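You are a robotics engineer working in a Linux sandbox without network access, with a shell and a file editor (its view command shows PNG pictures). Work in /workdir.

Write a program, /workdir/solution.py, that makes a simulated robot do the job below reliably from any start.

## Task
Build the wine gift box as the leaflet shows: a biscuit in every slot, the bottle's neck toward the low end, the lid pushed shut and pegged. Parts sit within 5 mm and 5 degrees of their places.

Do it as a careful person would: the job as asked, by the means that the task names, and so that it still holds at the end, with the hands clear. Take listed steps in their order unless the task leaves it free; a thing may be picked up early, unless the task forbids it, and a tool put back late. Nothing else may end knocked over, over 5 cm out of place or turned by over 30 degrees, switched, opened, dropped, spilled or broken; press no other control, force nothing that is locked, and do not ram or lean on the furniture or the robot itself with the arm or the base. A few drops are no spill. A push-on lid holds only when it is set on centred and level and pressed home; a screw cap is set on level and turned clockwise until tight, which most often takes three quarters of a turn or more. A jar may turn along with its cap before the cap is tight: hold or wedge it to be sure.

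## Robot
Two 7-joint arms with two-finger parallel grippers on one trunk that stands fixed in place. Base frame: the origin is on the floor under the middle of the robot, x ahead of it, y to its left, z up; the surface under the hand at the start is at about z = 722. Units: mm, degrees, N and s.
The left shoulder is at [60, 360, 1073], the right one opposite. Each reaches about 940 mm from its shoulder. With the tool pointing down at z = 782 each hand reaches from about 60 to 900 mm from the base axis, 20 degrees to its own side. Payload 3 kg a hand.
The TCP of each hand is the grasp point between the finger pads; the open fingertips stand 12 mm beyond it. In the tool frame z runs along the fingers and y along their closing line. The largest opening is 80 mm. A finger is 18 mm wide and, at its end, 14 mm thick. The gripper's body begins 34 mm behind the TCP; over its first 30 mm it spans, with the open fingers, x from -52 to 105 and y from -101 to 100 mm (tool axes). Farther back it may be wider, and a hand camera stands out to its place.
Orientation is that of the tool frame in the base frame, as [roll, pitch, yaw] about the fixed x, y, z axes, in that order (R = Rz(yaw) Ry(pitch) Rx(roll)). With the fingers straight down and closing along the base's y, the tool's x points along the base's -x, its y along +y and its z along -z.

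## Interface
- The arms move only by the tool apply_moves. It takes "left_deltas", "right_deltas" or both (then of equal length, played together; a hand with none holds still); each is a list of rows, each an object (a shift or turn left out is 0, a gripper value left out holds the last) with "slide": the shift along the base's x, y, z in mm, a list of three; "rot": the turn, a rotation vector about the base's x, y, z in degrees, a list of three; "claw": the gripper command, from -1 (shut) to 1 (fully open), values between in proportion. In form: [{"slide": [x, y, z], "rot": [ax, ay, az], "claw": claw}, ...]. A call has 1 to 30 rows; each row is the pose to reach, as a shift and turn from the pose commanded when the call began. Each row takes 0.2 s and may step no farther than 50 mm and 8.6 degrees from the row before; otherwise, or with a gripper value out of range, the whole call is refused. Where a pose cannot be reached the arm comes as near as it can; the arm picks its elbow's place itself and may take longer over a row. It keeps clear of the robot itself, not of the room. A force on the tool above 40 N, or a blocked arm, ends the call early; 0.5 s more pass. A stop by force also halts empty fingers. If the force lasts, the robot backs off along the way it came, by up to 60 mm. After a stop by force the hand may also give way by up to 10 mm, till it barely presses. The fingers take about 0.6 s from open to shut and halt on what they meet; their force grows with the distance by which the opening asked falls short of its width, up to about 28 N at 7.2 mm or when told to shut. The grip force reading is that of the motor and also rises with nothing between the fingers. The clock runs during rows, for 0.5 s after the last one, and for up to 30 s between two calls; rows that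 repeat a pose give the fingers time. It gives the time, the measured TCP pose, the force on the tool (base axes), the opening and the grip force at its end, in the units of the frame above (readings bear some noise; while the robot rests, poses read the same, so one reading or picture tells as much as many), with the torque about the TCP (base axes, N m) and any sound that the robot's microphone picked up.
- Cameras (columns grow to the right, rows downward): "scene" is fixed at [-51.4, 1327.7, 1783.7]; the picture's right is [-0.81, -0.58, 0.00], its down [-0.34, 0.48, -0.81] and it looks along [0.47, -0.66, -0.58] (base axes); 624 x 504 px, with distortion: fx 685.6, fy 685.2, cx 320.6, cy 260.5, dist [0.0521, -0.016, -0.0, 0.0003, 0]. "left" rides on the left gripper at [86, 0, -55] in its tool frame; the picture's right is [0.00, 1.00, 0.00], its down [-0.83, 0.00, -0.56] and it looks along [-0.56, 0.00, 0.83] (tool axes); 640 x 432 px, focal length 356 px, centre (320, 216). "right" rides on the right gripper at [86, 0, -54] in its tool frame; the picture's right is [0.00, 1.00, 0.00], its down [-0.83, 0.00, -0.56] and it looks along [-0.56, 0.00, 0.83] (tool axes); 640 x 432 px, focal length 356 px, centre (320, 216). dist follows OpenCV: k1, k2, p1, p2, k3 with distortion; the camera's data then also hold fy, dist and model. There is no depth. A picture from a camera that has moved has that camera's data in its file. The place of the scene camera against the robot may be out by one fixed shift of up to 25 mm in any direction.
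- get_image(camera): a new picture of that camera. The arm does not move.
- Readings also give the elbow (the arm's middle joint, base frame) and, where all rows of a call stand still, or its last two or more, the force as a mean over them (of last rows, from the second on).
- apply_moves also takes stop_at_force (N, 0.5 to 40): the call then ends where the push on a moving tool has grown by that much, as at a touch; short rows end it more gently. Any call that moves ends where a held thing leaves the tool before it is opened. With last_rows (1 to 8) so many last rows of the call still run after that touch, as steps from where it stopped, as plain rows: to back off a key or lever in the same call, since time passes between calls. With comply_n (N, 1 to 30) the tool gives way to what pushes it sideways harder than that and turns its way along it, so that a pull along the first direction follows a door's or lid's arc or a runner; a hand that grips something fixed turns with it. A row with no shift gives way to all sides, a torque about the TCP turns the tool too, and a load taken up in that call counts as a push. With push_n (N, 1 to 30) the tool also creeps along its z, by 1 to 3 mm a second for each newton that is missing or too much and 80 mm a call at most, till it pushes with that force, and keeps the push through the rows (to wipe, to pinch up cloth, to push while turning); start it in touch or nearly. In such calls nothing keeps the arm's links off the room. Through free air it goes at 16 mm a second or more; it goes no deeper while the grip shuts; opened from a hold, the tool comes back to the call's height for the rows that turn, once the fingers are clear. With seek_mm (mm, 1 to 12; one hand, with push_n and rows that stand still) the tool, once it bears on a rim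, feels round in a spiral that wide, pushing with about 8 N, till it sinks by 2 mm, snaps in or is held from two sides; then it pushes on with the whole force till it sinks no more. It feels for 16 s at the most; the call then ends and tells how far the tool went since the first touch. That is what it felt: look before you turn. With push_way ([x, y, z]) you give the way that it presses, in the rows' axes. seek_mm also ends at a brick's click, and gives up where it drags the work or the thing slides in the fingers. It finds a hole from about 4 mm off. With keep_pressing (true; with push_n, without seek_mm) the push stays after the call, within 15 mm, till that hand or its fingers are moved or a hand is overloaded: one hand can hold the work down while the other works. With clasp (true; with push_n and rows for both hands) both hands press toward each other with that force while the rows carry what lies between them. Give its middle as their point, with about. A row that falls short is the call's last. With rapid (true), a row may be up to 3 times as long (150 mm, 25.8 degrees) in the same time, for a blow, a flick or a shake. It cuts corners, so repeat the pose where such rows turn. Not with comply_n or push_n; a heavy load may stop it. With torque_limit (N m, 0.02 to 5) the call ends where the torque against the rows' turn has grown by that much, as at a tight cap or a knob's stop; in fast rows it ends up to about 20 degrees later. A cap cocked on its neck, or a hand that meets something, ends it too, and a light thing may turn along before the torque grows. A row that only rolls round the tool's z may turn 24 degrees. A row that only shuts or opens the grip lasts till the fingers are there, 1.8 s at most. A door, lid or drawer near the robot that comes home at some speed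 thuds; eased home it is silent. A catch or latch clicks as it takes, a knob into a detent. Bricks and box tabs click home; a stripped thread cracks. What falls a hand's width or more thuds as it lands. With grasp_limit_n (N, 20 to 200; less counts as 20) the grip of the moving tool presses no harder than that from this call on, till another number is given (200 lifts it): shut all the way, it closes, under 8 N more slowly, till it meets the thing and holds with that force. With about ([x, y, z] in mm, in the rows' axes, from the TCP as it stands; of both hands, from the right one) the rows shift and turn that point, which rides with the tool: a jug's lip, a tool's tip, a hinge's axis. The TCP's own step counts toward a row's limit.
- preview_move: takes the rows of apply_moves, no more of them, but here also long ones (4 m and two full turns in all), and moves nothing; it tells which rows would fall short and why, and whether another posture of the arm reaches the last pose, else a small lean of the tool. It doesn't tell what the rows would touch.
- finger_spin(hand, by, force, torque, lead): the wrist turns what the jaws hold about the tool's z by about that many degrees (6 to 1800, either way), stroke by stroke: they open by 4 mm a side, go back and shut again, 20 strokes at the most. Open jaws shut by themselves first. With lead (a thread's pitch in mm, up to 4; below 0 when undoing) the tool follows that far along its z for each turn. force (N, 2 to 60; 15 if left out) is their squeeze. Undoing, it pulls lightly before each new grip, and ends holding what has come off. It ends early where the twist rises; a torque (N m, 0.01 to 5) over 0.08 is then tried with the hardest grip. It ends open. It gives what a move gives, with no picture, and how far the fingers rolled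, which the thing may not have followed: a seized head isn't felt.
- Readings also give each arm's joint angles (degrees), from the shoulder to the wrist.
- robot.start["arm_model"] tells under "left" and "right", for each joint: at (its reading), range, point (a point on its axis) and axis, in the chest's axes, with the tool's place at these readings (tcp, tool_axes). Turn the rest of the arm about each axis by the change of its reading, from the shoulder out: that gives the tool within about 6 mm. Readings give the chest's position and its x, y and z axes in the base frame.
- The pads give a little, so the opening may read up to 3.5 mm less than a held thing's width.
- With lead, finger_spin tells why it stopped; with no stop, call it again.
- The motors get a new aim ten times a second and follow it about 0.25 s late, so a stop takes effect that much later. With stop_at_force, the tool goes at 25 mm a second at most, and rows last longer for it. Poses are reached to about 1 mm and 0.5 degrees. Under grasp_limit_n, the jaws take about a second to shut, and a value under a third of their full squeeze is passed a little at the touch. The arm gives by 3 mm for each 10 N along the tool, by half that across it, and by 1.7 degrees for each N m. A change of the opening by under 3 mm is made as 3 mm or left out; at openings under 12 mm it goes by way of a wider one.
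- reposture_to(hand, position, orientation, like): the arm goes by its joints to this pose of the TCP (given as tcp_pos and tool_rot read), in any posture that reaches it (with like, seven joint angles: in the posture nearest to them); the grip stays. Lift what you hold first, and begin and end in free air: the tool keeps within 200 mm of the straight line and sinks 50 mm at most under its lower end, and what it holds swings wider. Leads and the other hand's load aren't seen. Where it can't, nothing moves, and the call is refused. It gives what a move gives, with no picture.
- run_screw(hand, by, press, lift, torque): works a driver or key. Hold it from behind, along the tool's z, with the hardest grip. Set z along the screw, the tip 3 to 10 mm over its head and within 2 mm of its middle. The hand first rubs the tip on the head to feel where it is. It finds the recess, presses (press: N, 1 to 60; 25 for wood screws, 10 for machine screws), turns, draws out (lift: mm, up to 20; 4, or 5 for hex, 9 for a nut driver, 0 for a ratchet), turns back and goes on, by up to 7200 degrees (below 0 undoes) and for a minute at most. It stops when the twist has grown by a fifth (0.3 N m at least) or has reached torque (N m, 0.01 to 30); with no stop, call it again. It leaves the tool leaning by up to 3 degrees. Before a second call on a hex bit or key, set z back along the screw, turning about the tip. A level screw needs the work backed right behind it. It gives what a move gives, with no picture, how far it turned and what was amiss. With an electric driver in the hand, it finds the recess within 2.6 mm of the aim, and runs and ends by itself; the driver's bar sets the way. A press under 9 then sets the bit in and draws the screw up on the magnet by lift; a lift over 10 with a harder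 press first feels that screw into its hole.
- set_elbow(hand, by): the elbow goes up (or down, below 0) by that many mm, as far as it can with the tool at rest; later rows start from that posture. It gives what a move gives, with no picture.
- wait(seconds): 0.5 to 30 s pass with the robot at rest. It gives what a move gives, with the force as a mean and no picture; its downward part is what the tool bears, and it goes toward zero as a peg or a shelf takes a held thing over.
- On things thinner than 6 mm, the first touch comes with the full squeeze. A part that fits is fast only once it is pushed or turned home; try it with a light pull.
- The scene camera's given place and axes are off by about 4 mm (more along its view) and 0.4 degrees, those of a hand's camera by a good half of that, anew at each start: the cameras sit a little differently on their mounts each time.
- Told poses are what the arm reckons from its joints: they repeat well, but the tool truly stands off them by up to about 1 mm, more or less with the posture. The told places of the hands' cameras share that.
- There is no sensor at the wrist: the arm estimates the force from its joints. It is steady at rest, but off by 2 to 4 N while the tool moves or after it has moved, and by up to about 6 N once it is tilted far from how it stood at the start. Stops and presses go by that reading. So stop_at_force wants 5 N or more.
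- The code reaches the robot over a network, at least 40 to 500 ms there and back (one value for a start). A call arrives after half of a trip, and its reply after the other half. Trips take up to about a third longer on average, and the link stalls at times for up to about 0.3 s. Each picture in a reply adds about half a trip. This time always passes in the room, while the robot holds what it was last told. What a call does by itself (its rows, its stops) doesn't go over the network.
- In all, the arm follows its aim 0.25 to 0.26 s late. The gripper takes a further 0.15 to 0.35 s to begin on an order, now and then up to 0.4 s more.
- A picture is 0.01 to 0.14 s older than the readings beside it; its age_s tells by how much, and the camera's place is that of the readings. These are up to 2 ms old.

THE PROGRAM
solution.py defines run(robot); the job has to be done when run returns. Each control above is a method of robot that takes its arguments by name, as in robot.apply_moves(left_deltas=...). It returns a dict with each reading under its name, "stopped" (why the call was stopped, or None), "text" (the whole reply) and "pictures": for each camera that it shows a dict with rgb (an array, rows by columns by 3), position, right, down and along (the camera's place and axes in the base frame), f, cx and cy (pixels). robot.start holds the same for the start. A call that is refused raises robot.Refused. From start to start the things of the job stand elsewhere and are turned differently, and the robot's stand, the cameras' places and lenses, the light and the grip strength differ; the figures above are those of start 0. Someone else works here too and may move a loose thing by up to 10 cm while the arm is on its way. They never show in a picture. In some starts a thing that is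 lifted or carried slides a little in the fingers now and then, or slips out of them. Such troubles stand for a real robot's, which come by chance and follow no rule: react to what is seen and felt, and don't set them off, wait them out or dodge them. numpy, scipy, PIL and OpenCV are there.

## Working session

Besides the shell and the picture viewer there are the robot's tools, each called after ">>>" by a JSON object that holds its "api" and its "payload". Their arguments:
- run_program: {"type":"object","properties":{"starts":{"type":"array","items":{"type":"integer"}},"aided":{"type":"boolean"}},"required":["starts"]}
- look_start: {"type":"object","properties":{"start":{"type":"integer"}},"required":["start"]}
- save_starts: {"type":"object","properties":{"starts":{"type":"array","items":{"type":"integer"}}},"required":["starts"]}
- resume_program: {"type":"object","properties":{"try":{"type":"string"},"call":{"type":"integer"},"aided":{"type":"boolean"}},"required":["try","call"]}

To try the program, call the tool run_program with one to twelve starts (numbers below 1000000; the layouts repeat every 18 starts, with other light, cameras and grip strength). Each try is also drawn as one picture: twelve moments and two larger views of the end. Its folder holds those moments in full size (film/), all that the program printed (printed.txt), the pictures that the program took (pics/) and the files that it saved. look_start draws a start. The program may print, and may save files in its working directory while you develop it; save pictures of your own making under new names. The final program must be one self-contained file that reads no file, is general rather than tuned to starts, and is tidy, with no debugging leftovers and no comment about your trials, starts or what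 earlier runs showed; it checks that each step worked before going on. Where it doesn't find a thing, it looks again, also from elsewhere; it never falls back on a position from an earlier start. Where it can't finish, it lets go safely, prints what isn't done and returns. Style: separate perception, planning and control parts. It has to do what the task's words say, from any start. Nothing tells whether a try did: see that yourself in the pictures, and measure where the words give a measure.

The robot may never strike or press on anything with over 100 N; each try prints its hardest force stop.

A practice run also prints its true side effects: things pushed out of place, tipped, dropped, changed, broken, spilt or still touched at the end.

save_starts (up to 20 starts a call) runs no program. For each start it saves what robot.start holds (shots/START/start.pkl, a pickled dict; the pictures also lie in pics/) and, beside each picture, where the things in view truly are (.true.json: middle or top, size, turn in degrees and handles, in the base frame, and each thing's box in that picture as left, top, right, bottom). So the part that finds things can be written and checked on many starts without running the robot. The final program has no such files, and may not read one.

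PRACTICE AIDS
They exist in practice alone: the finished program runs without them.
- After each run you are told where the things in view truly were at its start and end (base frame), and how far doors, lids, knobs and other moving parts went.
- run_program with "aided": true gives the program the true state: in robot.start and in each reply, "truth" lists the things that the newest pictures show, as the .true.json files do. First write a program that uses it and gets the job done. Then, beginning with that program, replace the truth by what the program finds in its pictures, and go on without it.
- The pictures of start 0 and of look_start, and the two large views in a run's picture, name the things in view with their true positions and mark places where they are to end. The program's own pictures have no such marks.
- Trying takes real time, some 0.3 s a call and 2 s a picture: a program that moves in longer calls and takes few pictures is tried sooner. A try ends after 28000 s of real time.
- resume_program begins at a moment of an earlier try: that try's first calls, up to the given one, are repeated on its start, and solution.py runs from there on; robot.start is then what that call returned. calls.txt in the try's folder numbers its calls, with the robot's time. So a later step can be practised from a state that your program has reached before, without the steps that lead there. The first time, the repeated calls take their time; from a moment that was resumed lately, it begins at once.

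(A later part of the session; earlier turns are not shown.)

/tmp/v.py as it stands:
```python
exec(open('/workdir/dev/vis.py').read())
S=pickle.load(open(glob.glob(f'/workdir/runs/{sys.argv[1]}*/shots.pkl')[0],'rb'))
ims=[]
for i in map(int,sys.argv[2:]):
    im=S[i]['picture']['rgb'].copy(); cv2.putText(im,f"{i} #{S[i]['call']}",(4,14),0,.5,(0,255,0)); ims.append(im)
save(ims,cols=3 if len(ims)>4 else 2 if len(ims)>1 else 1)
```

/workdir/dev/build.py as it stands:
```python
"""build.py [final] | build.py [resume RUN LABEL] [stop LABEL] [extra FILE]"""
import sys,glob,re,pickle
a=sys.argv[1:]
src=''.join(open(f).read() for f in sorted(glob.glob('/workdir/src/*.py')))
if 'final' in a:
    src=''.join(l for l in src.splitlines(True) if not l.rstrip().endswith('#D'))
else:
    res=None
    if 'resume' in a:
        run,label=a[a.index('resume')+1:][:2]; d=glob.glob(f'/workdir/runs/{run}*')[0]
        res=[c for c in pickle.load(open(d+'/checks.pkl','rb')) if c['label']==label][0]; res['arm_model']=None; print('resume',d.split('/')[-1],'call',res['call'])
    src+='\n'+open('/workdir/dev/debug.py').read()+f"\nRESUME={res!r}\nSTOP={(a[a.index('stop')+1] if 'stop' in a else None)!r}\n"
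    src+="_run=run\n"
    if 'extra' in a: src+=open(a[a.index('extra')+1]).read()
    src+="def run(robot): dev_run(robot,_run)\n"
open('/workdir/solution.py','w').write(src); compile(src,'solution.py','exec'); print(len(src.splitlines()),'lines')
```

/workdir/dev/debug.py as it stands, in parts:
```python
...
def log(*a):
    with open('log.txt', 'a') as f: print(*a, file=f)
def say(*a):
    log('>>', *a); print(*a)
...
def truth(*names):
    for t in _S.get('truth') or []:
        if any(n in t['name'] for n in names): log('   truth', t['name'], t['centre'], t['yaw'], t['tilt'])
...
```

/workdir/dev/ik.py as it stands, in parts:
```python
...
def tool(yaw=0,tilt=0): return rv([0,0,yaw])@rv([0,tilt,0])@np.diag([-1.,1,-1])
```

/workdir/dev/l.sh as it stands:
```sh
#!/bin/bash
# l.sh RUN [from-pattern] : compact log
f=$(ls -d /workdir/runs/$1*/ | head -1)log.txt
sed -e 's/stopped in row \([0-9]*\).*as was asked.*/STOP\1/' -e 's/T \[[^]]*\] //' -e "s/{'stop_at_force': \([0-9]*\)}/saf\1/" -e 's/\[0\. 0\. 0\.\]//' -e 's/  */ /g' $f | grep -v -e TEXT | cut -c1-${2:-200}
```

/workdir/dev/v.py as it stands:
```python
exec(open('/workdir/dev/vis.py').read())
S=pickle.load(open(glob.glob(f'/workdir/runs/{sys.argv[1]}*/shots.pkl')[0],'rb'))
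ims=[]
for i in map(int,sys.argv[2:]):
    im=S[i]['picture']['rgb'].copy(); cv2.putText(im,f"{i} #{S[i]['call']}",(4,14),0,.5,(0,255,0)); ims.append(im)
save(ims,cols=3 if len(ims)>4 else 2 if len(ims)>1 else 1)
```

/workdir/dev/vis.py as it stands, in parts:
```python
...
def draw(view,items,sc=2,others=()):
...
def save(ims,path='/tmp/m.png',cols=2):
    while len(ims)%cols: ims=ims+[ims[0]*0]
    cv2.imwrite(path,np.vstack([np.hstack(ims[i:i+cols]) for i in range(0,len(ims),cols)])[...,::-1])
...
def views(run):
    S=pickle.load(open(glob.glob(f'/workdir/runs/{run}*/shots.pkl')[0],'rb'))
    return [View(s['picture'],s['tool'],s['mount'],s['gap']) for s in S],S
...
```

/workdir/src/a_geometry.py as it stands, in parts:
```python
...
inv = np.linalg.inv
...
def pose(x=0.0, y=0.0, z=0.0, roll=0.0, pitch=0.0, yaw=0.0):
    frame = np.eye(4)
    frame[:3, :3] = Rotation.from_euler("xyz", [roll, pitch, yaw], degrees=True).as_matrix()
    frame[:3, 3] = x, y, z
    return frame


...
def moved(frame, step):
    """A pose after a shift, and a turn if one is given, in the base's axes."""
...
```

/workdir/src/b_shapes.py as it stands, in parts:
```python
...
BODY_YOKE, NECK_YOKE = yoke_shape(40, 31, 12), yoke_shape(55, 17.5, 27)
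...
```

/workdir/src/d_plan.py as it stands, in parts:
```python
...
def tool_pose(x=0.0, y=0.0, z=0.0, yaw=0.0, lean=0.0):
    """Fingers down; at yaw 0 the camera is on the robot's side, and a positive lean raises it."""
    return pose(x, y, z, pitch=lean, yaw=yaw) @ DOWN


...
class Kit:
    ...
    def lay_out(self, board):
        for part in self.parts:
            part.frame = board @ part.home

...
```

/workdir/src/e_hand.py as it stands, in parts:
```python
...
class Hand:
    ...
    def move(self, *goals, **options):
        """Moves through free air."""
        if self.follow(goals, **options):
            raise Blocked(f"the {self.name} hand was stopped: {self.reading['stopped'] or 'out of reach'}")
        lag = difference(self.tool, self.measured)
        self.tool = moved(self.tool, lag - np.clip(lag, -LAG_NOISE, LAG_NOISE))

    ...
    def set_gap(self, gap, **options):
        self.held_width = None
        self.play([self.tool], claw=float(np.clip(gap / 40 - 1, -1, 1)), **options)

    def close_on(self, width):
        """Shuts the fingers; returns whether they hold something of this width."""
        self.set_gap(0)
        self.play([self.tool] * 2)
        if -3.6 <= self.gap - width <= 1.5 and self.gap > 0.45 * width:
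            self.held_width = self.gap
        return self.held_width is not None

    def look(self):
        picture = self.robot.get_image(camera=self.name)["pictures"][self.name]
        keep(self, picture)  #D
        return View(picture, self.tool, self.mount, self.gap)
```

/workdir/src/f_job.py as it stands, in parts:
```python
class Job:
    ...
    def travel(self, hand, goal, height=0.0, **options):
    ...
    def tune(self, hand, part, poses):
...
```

View /tmp/m.png

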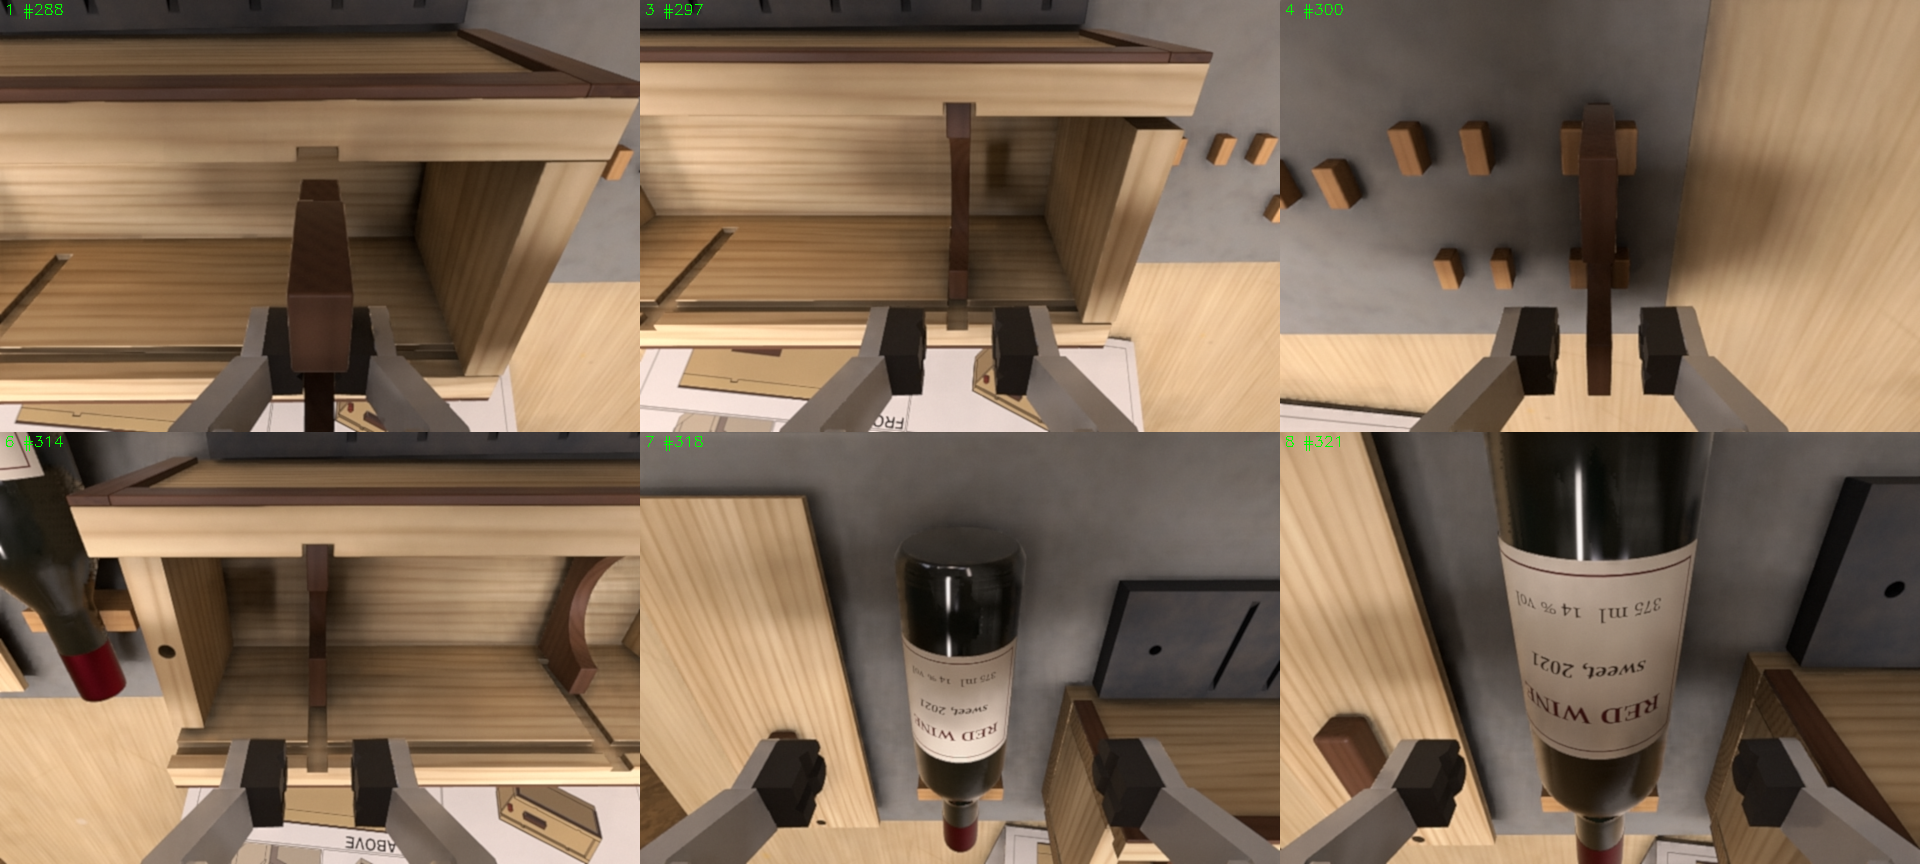

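```bash
cd /workdir
cat > /tmp/t5.py <<'EOF'
exec(open('/workdir/dev/vis.py').read())
V,S=views('009')
ims=[]
for sh,a,b,fr,gz in [(BODY_YOKE,0,1,pose(650.03,554.44,735.33,yaw=-.15),15),(NECK_YOKE,4,5,pose(801.15,554.19,735.3,yaw=-.2),26)]:
    hold=inv(pose(0,0,gz,180,0,180))
    for im in (draw(V[a],[(sh,fr)],sc=4)[0:1728,1000:1560],draw(V[b],[(sh,V[b].tool@hold)],sc=4)[0:1728,1000:1560]): ims.append(im[300:])
save(ims,cols=4)
EOF
python3 /tmp/t5.py
```

```text
(no output)
```

View /tmp/m.png

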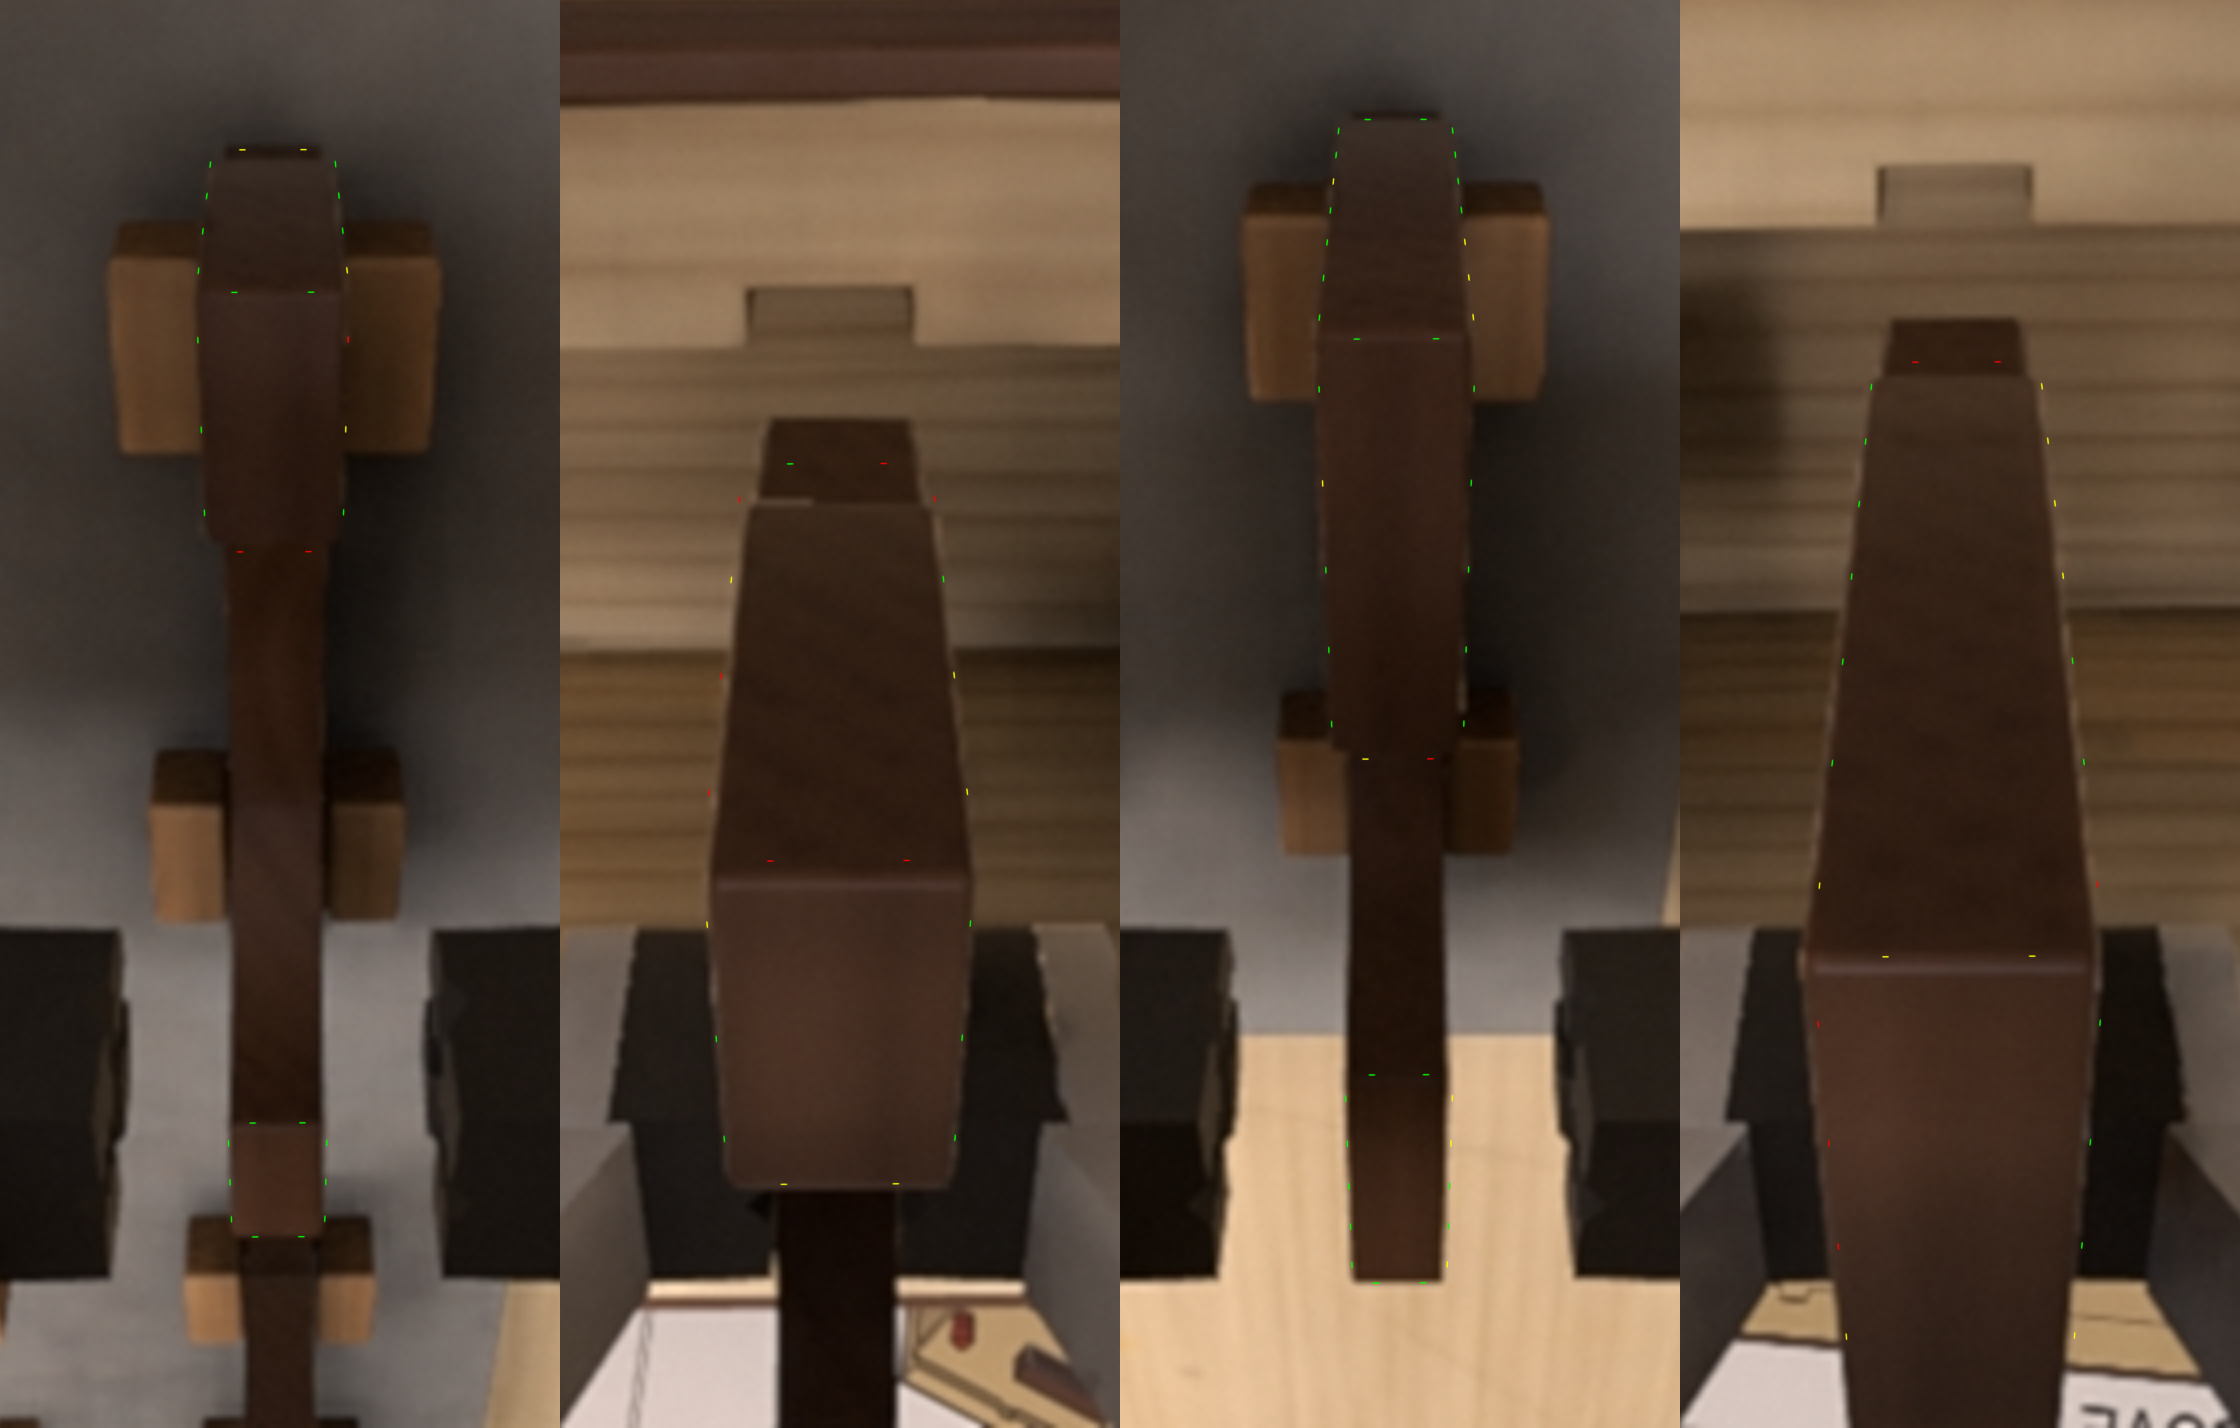

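```bash
cd /workdir; cat > /tmp/x.py <<'EOF'
def cam(c,yaw,pitch):
    T=tool_pose(0,0,0,yaw,pitch-55.8); return moved(T,np.array(c,float)-T[:3,:3]@[86,0,-54.5])
def _run(robot):
    j=Job(robot); L,R=j.left,j.right; k=j.kit; k.lay_out(pose(725,190,734))
    j.travel(R,tool_pose(480,-250,1000))
    j.tune(L,k.bottom,[(-90,0,150,0,28),(-40,0,80,0,0),(0,0,120,0,-22),(-30,-10,110,45,0),(-20,-30,110,88,0),(-20,-20,140,88,25),(-30,20,110,-45,0),(-20,30,110,-92,0),(-20,60,150,-92,25),(-40,10,140,-150,0)])
    for c,y,p,h in [((650,670,812),-90,30,930),((800,670,815),-90,30,0),((650,640,880),-90,55,0),((800,640,880),-90,55,0),((472,413,852),0,27,930),((466,148,792),0,27,900),((520,148,850),0,56,0),((725,130,865),-90,37,900)]:
        j.travel(L,cam(c,y,p),h); L.look()
    j.travel(L,tool_pose(600,150,950,0)); j.travel(R,cam((600,-200,1060),80,12)); R.look()
    j.travel(L,tool_pose(600,150,950,90)); R.look(); log(L.reading['text'])
    j.travel(R,tool_pose(480,-250,1000))
    for x in (700,680):
        j.travel(L,tool_pose(x,-25,830)); L.look(); L.move(tool_pose(x,-25,775),speed=60); L.close_on(57)
        L.reading=robot.wait(seconds=1); say(L.reading['left_wrist_force'],L.reading['left_torque'],L.gap)
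        L.move(tool_pose(x,-25,800),speed=30); L.reading=robot.wait(seconds=1); say(L.reading['left_wrist_force'],L.reading['left_torque'],L.gap); L.look(); truth('bottle')
        L.reading=robot.wait(seconds=8); L.look(); truth('bottle')
        L.move(tool_pose(x,-25,775.5),speed=30); L.set_gap(80)
    L.move(tool_pose(680,-25,850))
EOF
python3 dev/build.py extra /tmp/x.py
```

```text
1007 lines
```

>>> {"api": "run_program", "payload": {"starts": [3], "aided": true}}

```text
start 3: the program ran to its end; ended at 151 s after 70 calls; force stops 0; side effects: none; picture: runs/010_start3/film.png
truly, at the start (base frame, mm): beech biscuit middle [675.0, 305.0, 749.0], turned 0.0 degrees; beech biscuit middle [675.0, 271.0, 749.0], turned 0.0 degrees; beech biscuit middle [675.0, 237.0, 749.0], turned 0.0 degrees; beech biscuit middle [675.0, 203.0, 749.0], turned 0.0 degrees; beech biscuit middle [675.0, 169.0, 749.0], turned 0.0 degrees; beech biscuit middle [675.0, 135.0, 749.0], turned 0.0 degrees; trimmed box side middle [725.0, 384.0, 779.0], turned 0.0 degrees; trimmed box side middle [725.0, 439.0, 779.0], turned 0.0 degrees; tall box end middle [650.0, 498.0, 779.0], turned 0.0 degrees; low box end middle [800.0, 498.0, 771.0], turned 0.0 degrees; walnut body yoke middle [650.0, 555.0, 754.0], turned 0.0 degrees; walnut neck yoke middle [800.0, 555.0, 761.0], turned 0.0 degrees; small wine bottle middle [725.0, -25.0, 769.0], turned 0.0 degrees; thin pine lid middle [725.0, -145.0, 759.0], turned 0.0 degrees; red lid peg middle [566.0, 148.0, 750.0], turned -95.0 degrees; gift box parts board middle [725.0, 190.0, 743.0], turned -90.0 degrees
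truly, at the end (base frame, mm): beech biscuit middle [675.0, 305.0, 749.0], turned 0.0 degrees; beech biscuit middle [675.0, 271.0, 749.0], turned 0.0 degrees; beech biscuit middle [675.0, 237.0, 749.0], turned 0.0 degrees; beech biscuit middle [675.0, 203.0, 749.0], turned 0.0 degrees; beech biscuit middle [675.0, 169.0, 749.0], turned 0.0 degrees; beech biscuit middle [675.0, 135.0, 749.0], turned 0.0 degrees; trimmed box side middle [725.0, 384.0, 779.0], turned 0.0 degrees; trimmed box side middle [725.0, 439.0, 779.0], turned 0.0 degrees; tall box end middle [650.0, 498.0, 779.0], turned 0.0 degrees; low box end middle [800.0, 498.0, 771.0], turned 0.0 degrees; walnut body yoke middle [650.0, 555.0, 754.0], turned 0.0 degrees; walnut neck yoke middle [800.0, 555.0, 761.0], turned 0.0 degrees; small wine bottle middle [725.0, -25.0, 769.0], turned 0.0 degrees; thin pine lid middle [725.0, -145.0, 759.0], turned 0.0 degrees; red lid peg middle [566.0, 148.0, 750.0], turned -95.0 degrees; gift box parts board middle [725.0, 190.0, 743.0], turned -90.0 degrees
[0.7, -0.8, -1.1] [-0.14, 0.18, 0.23] 57.2
[0.7, 1.9, -9.0] [-0.2, 0.03, -0.01] 57.2
[-1.4, -1.4, -0.4] [0.1, -0.16, 0.05] 57.2
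[-0.2, -0.4, -7.9] [0.1, -0.01, 0.08] 57.2
real 112 calls 70 pictures 26
```

```bash
cd /workdir; dev/l.sh 010 | grep -v picture | sed -n '12,22p;/== /p' | cut -c1-120;  dev/l.sh 010 | grep -v picture | tail -22 | cut -c1-170; python3 dev/v.py 010 10 11 14 15 16 17 18 19 24
```

```text
 fit cal [-0.08 0.08 -0.07 -0. 0.01 -0.04] doubt [0.29 0.21 0.61 0.15 0.14 0.07] 50/51
 fit cal [-0.11 0.05 0.16 0.13 -0.01 0.12] doubt [0.19 0.07 0.07 0.08 0.08 0.05] 123/138
 fit cal [ 0.34 0.53 -0.66 -0. -0.03 0.01] doubt [0.28 0.16 0.12 0.13 0.1 0.11] 95/96
 fit cal [-0.63 0.16 -0.37 0.07 0.1 0.16] doubt [0.13 0.07 0.15 0.11 0.07 0.05] 141/142
 fit cal [ 0.65 0.11 -0.34 -0.02 -0.1 -0.03] doubt [0.24 0.06 0.12 0.12 0.06 0.03] 138/138
 fit cal [ 0.73 -0.03 -0.21 -0.01 -0.06 -0.08] doubt [0.1 0.06 0.15 0.13 0.09 0.03] 152/152
 fit cal [ 0.07 -0.23 0.37 0.13 0.01 0.07] doubt [0.11 0.07 0.16 0.12 0.07 0.04] 146/150
 fit cal [ 0.32 0.33 0.13 0.06 -0.06 -0.1 ] doubt [0.23 0.06 0.12 0.12 0.06 0.03] 138/138
 fit cal [ 0. -0.48 0.03 0.01 -0.06 -0.22] doubt [0.08 0.07 0.21 0.14 0.11 0.04] 126/126
 fit cal [-0.52 -0.25 -0.34 -0.03 0.02 0.07] doubt [0.19 0.08 0.14 0.12 0.1 0.05] 124/125
[799.58 189.32 752.63 0. 0. -89.95] [ 84.39 -0.58 -57.15 -34.24 0.22 89.97]
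#46 t102.0 l n7 [ 0. 0. -55.] [-0. -0. 0.] -> [700.4 -24.2 774.9] lag [ 0.4 0.8 -0.1] [ 179.8 -0.2 -179.8] F [ 0. 0.9 -1.1] gap 80.0 0.1 q4,7 70.4 19.5 
#47 t103.9 l n1 [0. 0. 0.] -1.0 -> [700.1 -25.5 775.2] lag [ 0.1 -0.5 0.2] [ 179.7 -0.3 -179.9] F [-0.8 -0.2 0.2] gap 57.2 19.7 q4,7 70.2 19.6 
#48 t105.1 l n2 [0. 0. 0.] -> [700.1 -25.5 775.2] lag [ 0.1 -0.5 0.2] [ 179.7 -0.3 -179.9] F [ 1.2 -1. -1. ] gap 57.2 20.1 q4,7 70.3 19.6 
>> [0.7, -0.8, -1.1] [-0.14, 0.18, 0.23] 57.2
#50 t109.0 l n7 [ 0. 0. 25.] [-0. -0. 0.] -> [700.6 -24.8 799.8] lag [ 0.6 0.2 -0.2] [ 179.8 -0.2 -179.9] F [ 0.8 1.8 -9. ] gap 57.2 20.3 q4,7 71.5 19.7 
>> [0.7, 1.9, -9.0] [-0.2, 0.03, -0.01] 57.2
 truth small wine bottle [725.0, -24.0, 794.0] 0.0 0
 truth small wine bottle [725.0, -24.0, 794.0] 0.0 0
#55 t122.4 l n7 [ 0. 0. -24.5] [-0. -0. 0.] -> [700.4 -24.8 775.4] lag [ 0.4 0.2 -0.1] [ 179.8 -0.2 -179.8] F [ 0.3 1.1 -7.1] gap 57.2 19.7 q4,7 70.4 19.8 
#56 t123.5 l n1 [0. 0. 0.] 1.0 -> [700.6 -24.8 775.7] lag [0.6 0.2 0.2] [ 179.8 -0.2 -179.8] F [ 0. 2. -1.] gap 80.0 0.1 q4,7 70.3 19.8 
#57 t125.3 l n5 [-20. 0. 54.5] [-0. -0. 0.] -> [679.9 -25.1 830.1] lag [-0.1 -0.1 0.1] [ 179.9 0. -179.9] F [-0.4 0.2 -1.4] gap 80.0 0.0 q4,7 79.4 19.3 
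#59 t127.8 l n7 [ 0. 0. -55.] [ 0. 0. -0.] -> [679.9 -24.3 774.9] lag [-0.1 0.7 -0.1] [ 179.9 -0.1 -179.9] F [-0.6 -1.2 -0.7] gap 80.0 0.0 q4,7 77.5 19.0 
#60 t129.7 l n1 [0. 0. 0.] -1.0 -> [679.5 -25.5 775. ] lag [-0.5 -0.5 0. ] [-179.9 -0.1 -179.9] F [-1.7 -3. -0.4] gap 57.2 19.7 q4,7 77.4 18.9 
#61 t130.8 l n2 [0. 0. 0.] -> [679.7 -25.4 775. ] lag [-0.3 -0.4 0. ] [-179.9 -0.1 -179.9] F [-1.9 -3.4 -0.7] gap 57.2 19.8 q4,7 77.4 18.9 
>> [-1.4, -1.4, -0.4] [0.1, -0.16, 0.05] 57.2
#63 t134.7 l n7 [ 0. 0. 25.] -> [680.4 -24.9 800. ] lag [0.4 0.1 0. ] [-179.9 -0.3 -179.9] F [-0.1 -0.4 -7.8] gap 57.2 20.0 q4,7 78.3 19.2 
>> [-0.2, -0.4, -7.9] [0.1, -0.01, 0.08] 57.2
 truth small wine bottle [726.0, -24.0, 794.0] 0.0 0
 truth small wine bottle [726.0, -24.0, 794.0] 0.0 0
#68 t148.1 l n7 [ 0. 0. -24.5] [-0. -0.1 0. ] -> [680. -24.7 775.6] lag [0. 0.3 0.1] [-180. 0. -179.9] F [-1.1 0.6 -5. ] gap 57.2 19.6 q4,7 77.7 19.1 
#69 t149.5 l n1 [0. 0. 0.] 1.0 -> [680. -24.8 775.8] lag [0. 0.2 0.3] [-180. 0.1 -179.9] F [-0.9 1. 0. ] gap 80.0 0.0 q4,7 77.7 19.1 
#70 t150.6 l n2 [ 0. 0. 74.5] [ 0. 0. -0.] -> [680.2 -24.2 849.4] lag [ 0.2 0.8 -0.6] [-180. 0. -179.9] F [ 0.2 -0.8 -1. ] gap 80.0 0.0 q4,7 80.1 19.4 
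```

View /tmp/m.png

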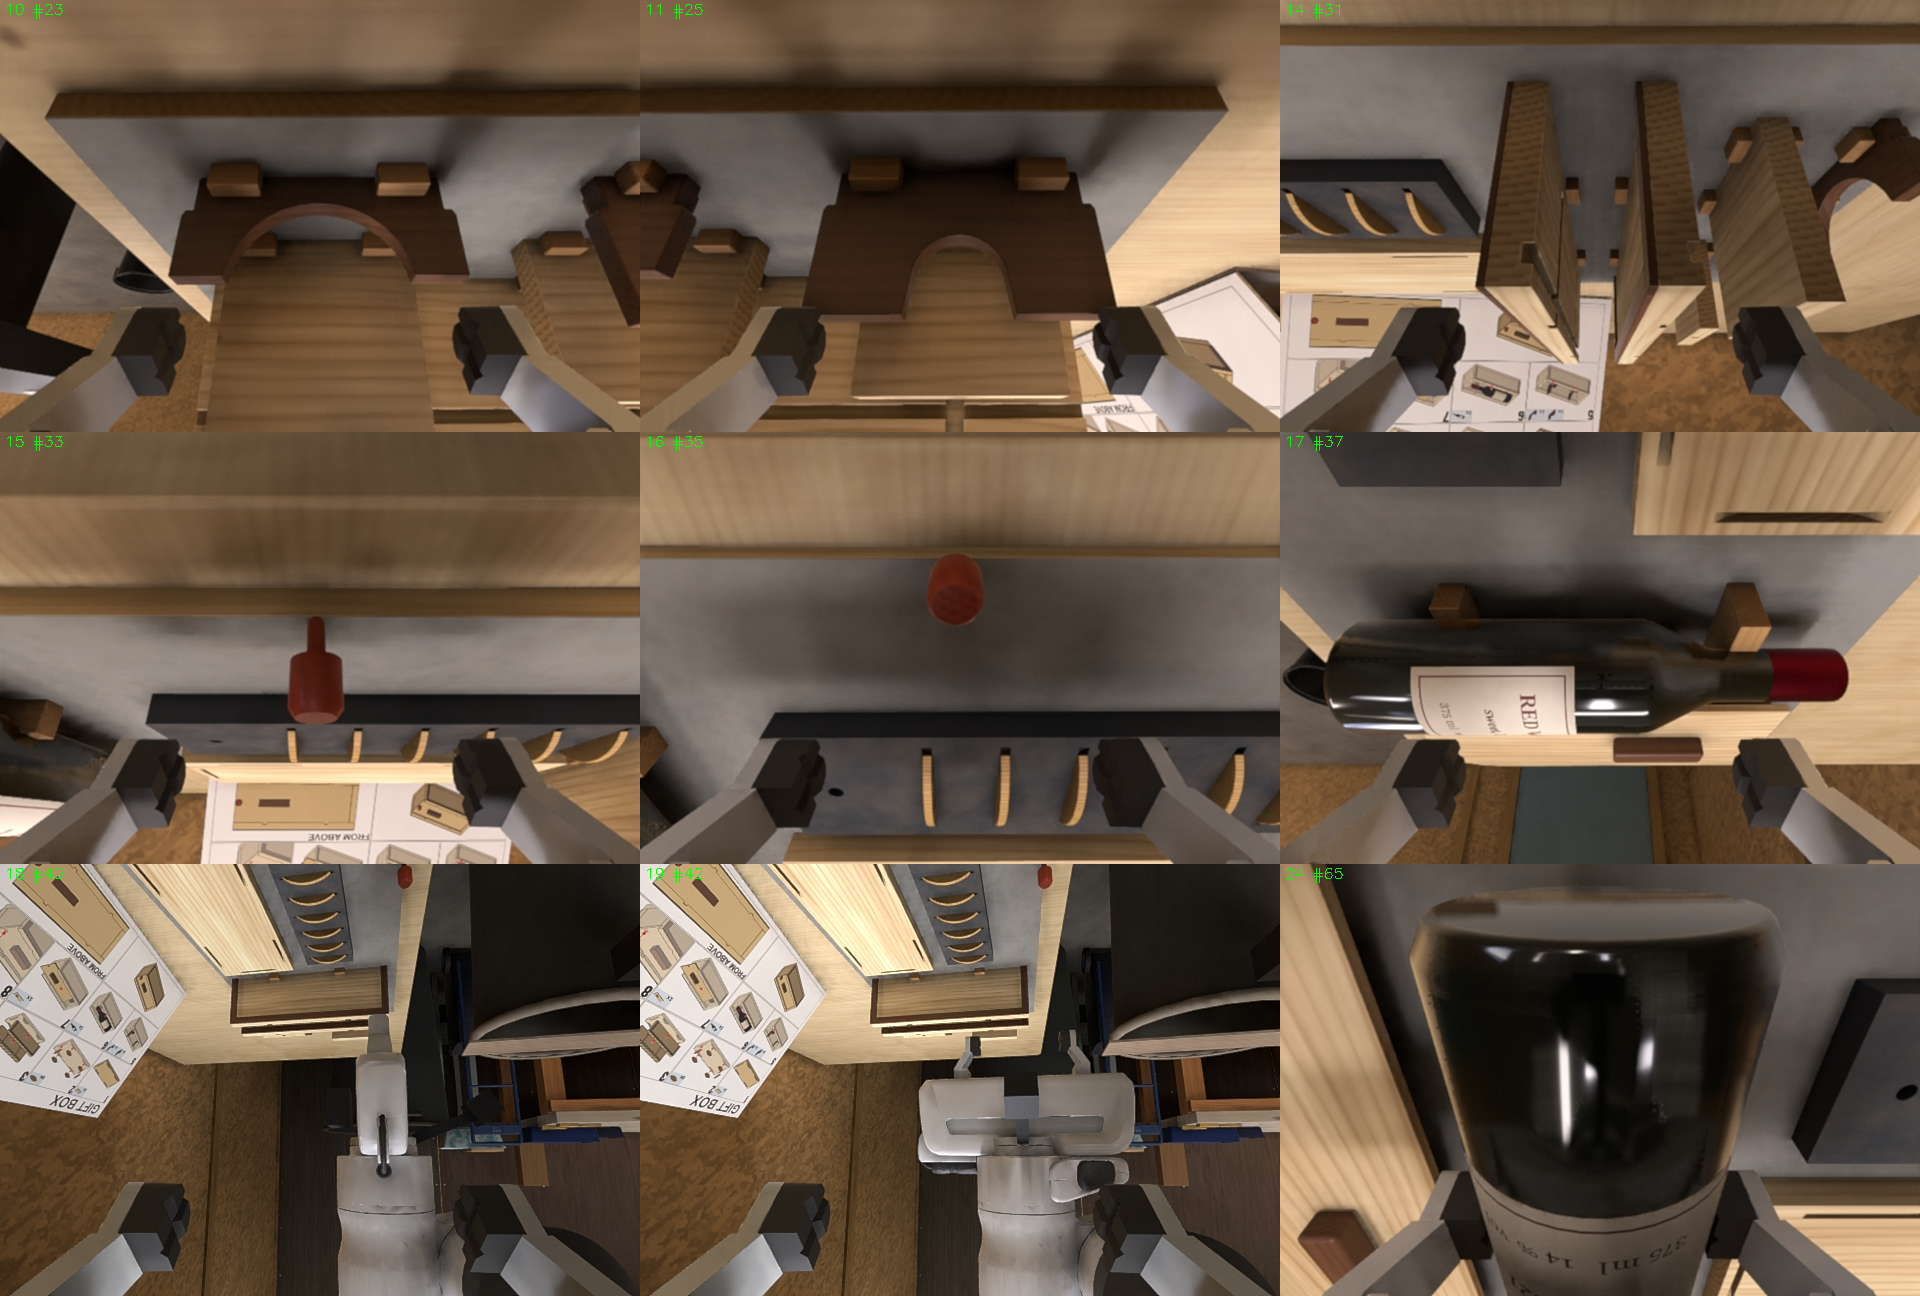

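```bash
cd /workdir && ls && ls runs src dev && wc -l src/* dev/*.py
```

```text
dev
pics
runs
shots
solution.py
src
start0
dev:
build.py
debug.py
ik.py
l.sh
lib0.py
meas.py
mont.py
v.py
vis.py

runs:
002_start3
003_start3
004_start3
005_start3
006_start1
006_start2
007_start3
008_start3
009_start3
010_start3

src:
a_geometry.py
b_shapes.py
c_vision.py
d_plan.py
e_hand.py
f_job.py
   78 src/a_geometry.py
  201 src/b_shapes.py
  223 src/c_vision.py
   69 src/d_plan.py
  107 src/e_hand.py
  250 src/f_job.py
   16 dev/build.py
   55 dev/debug.py
    9 dev/ik.py
   61 dev/lib0.py
   58 dev/meas.py
   10 dev/mont.py
    6 dev/v.py
   34 dev/vis.py
 1177 total
```

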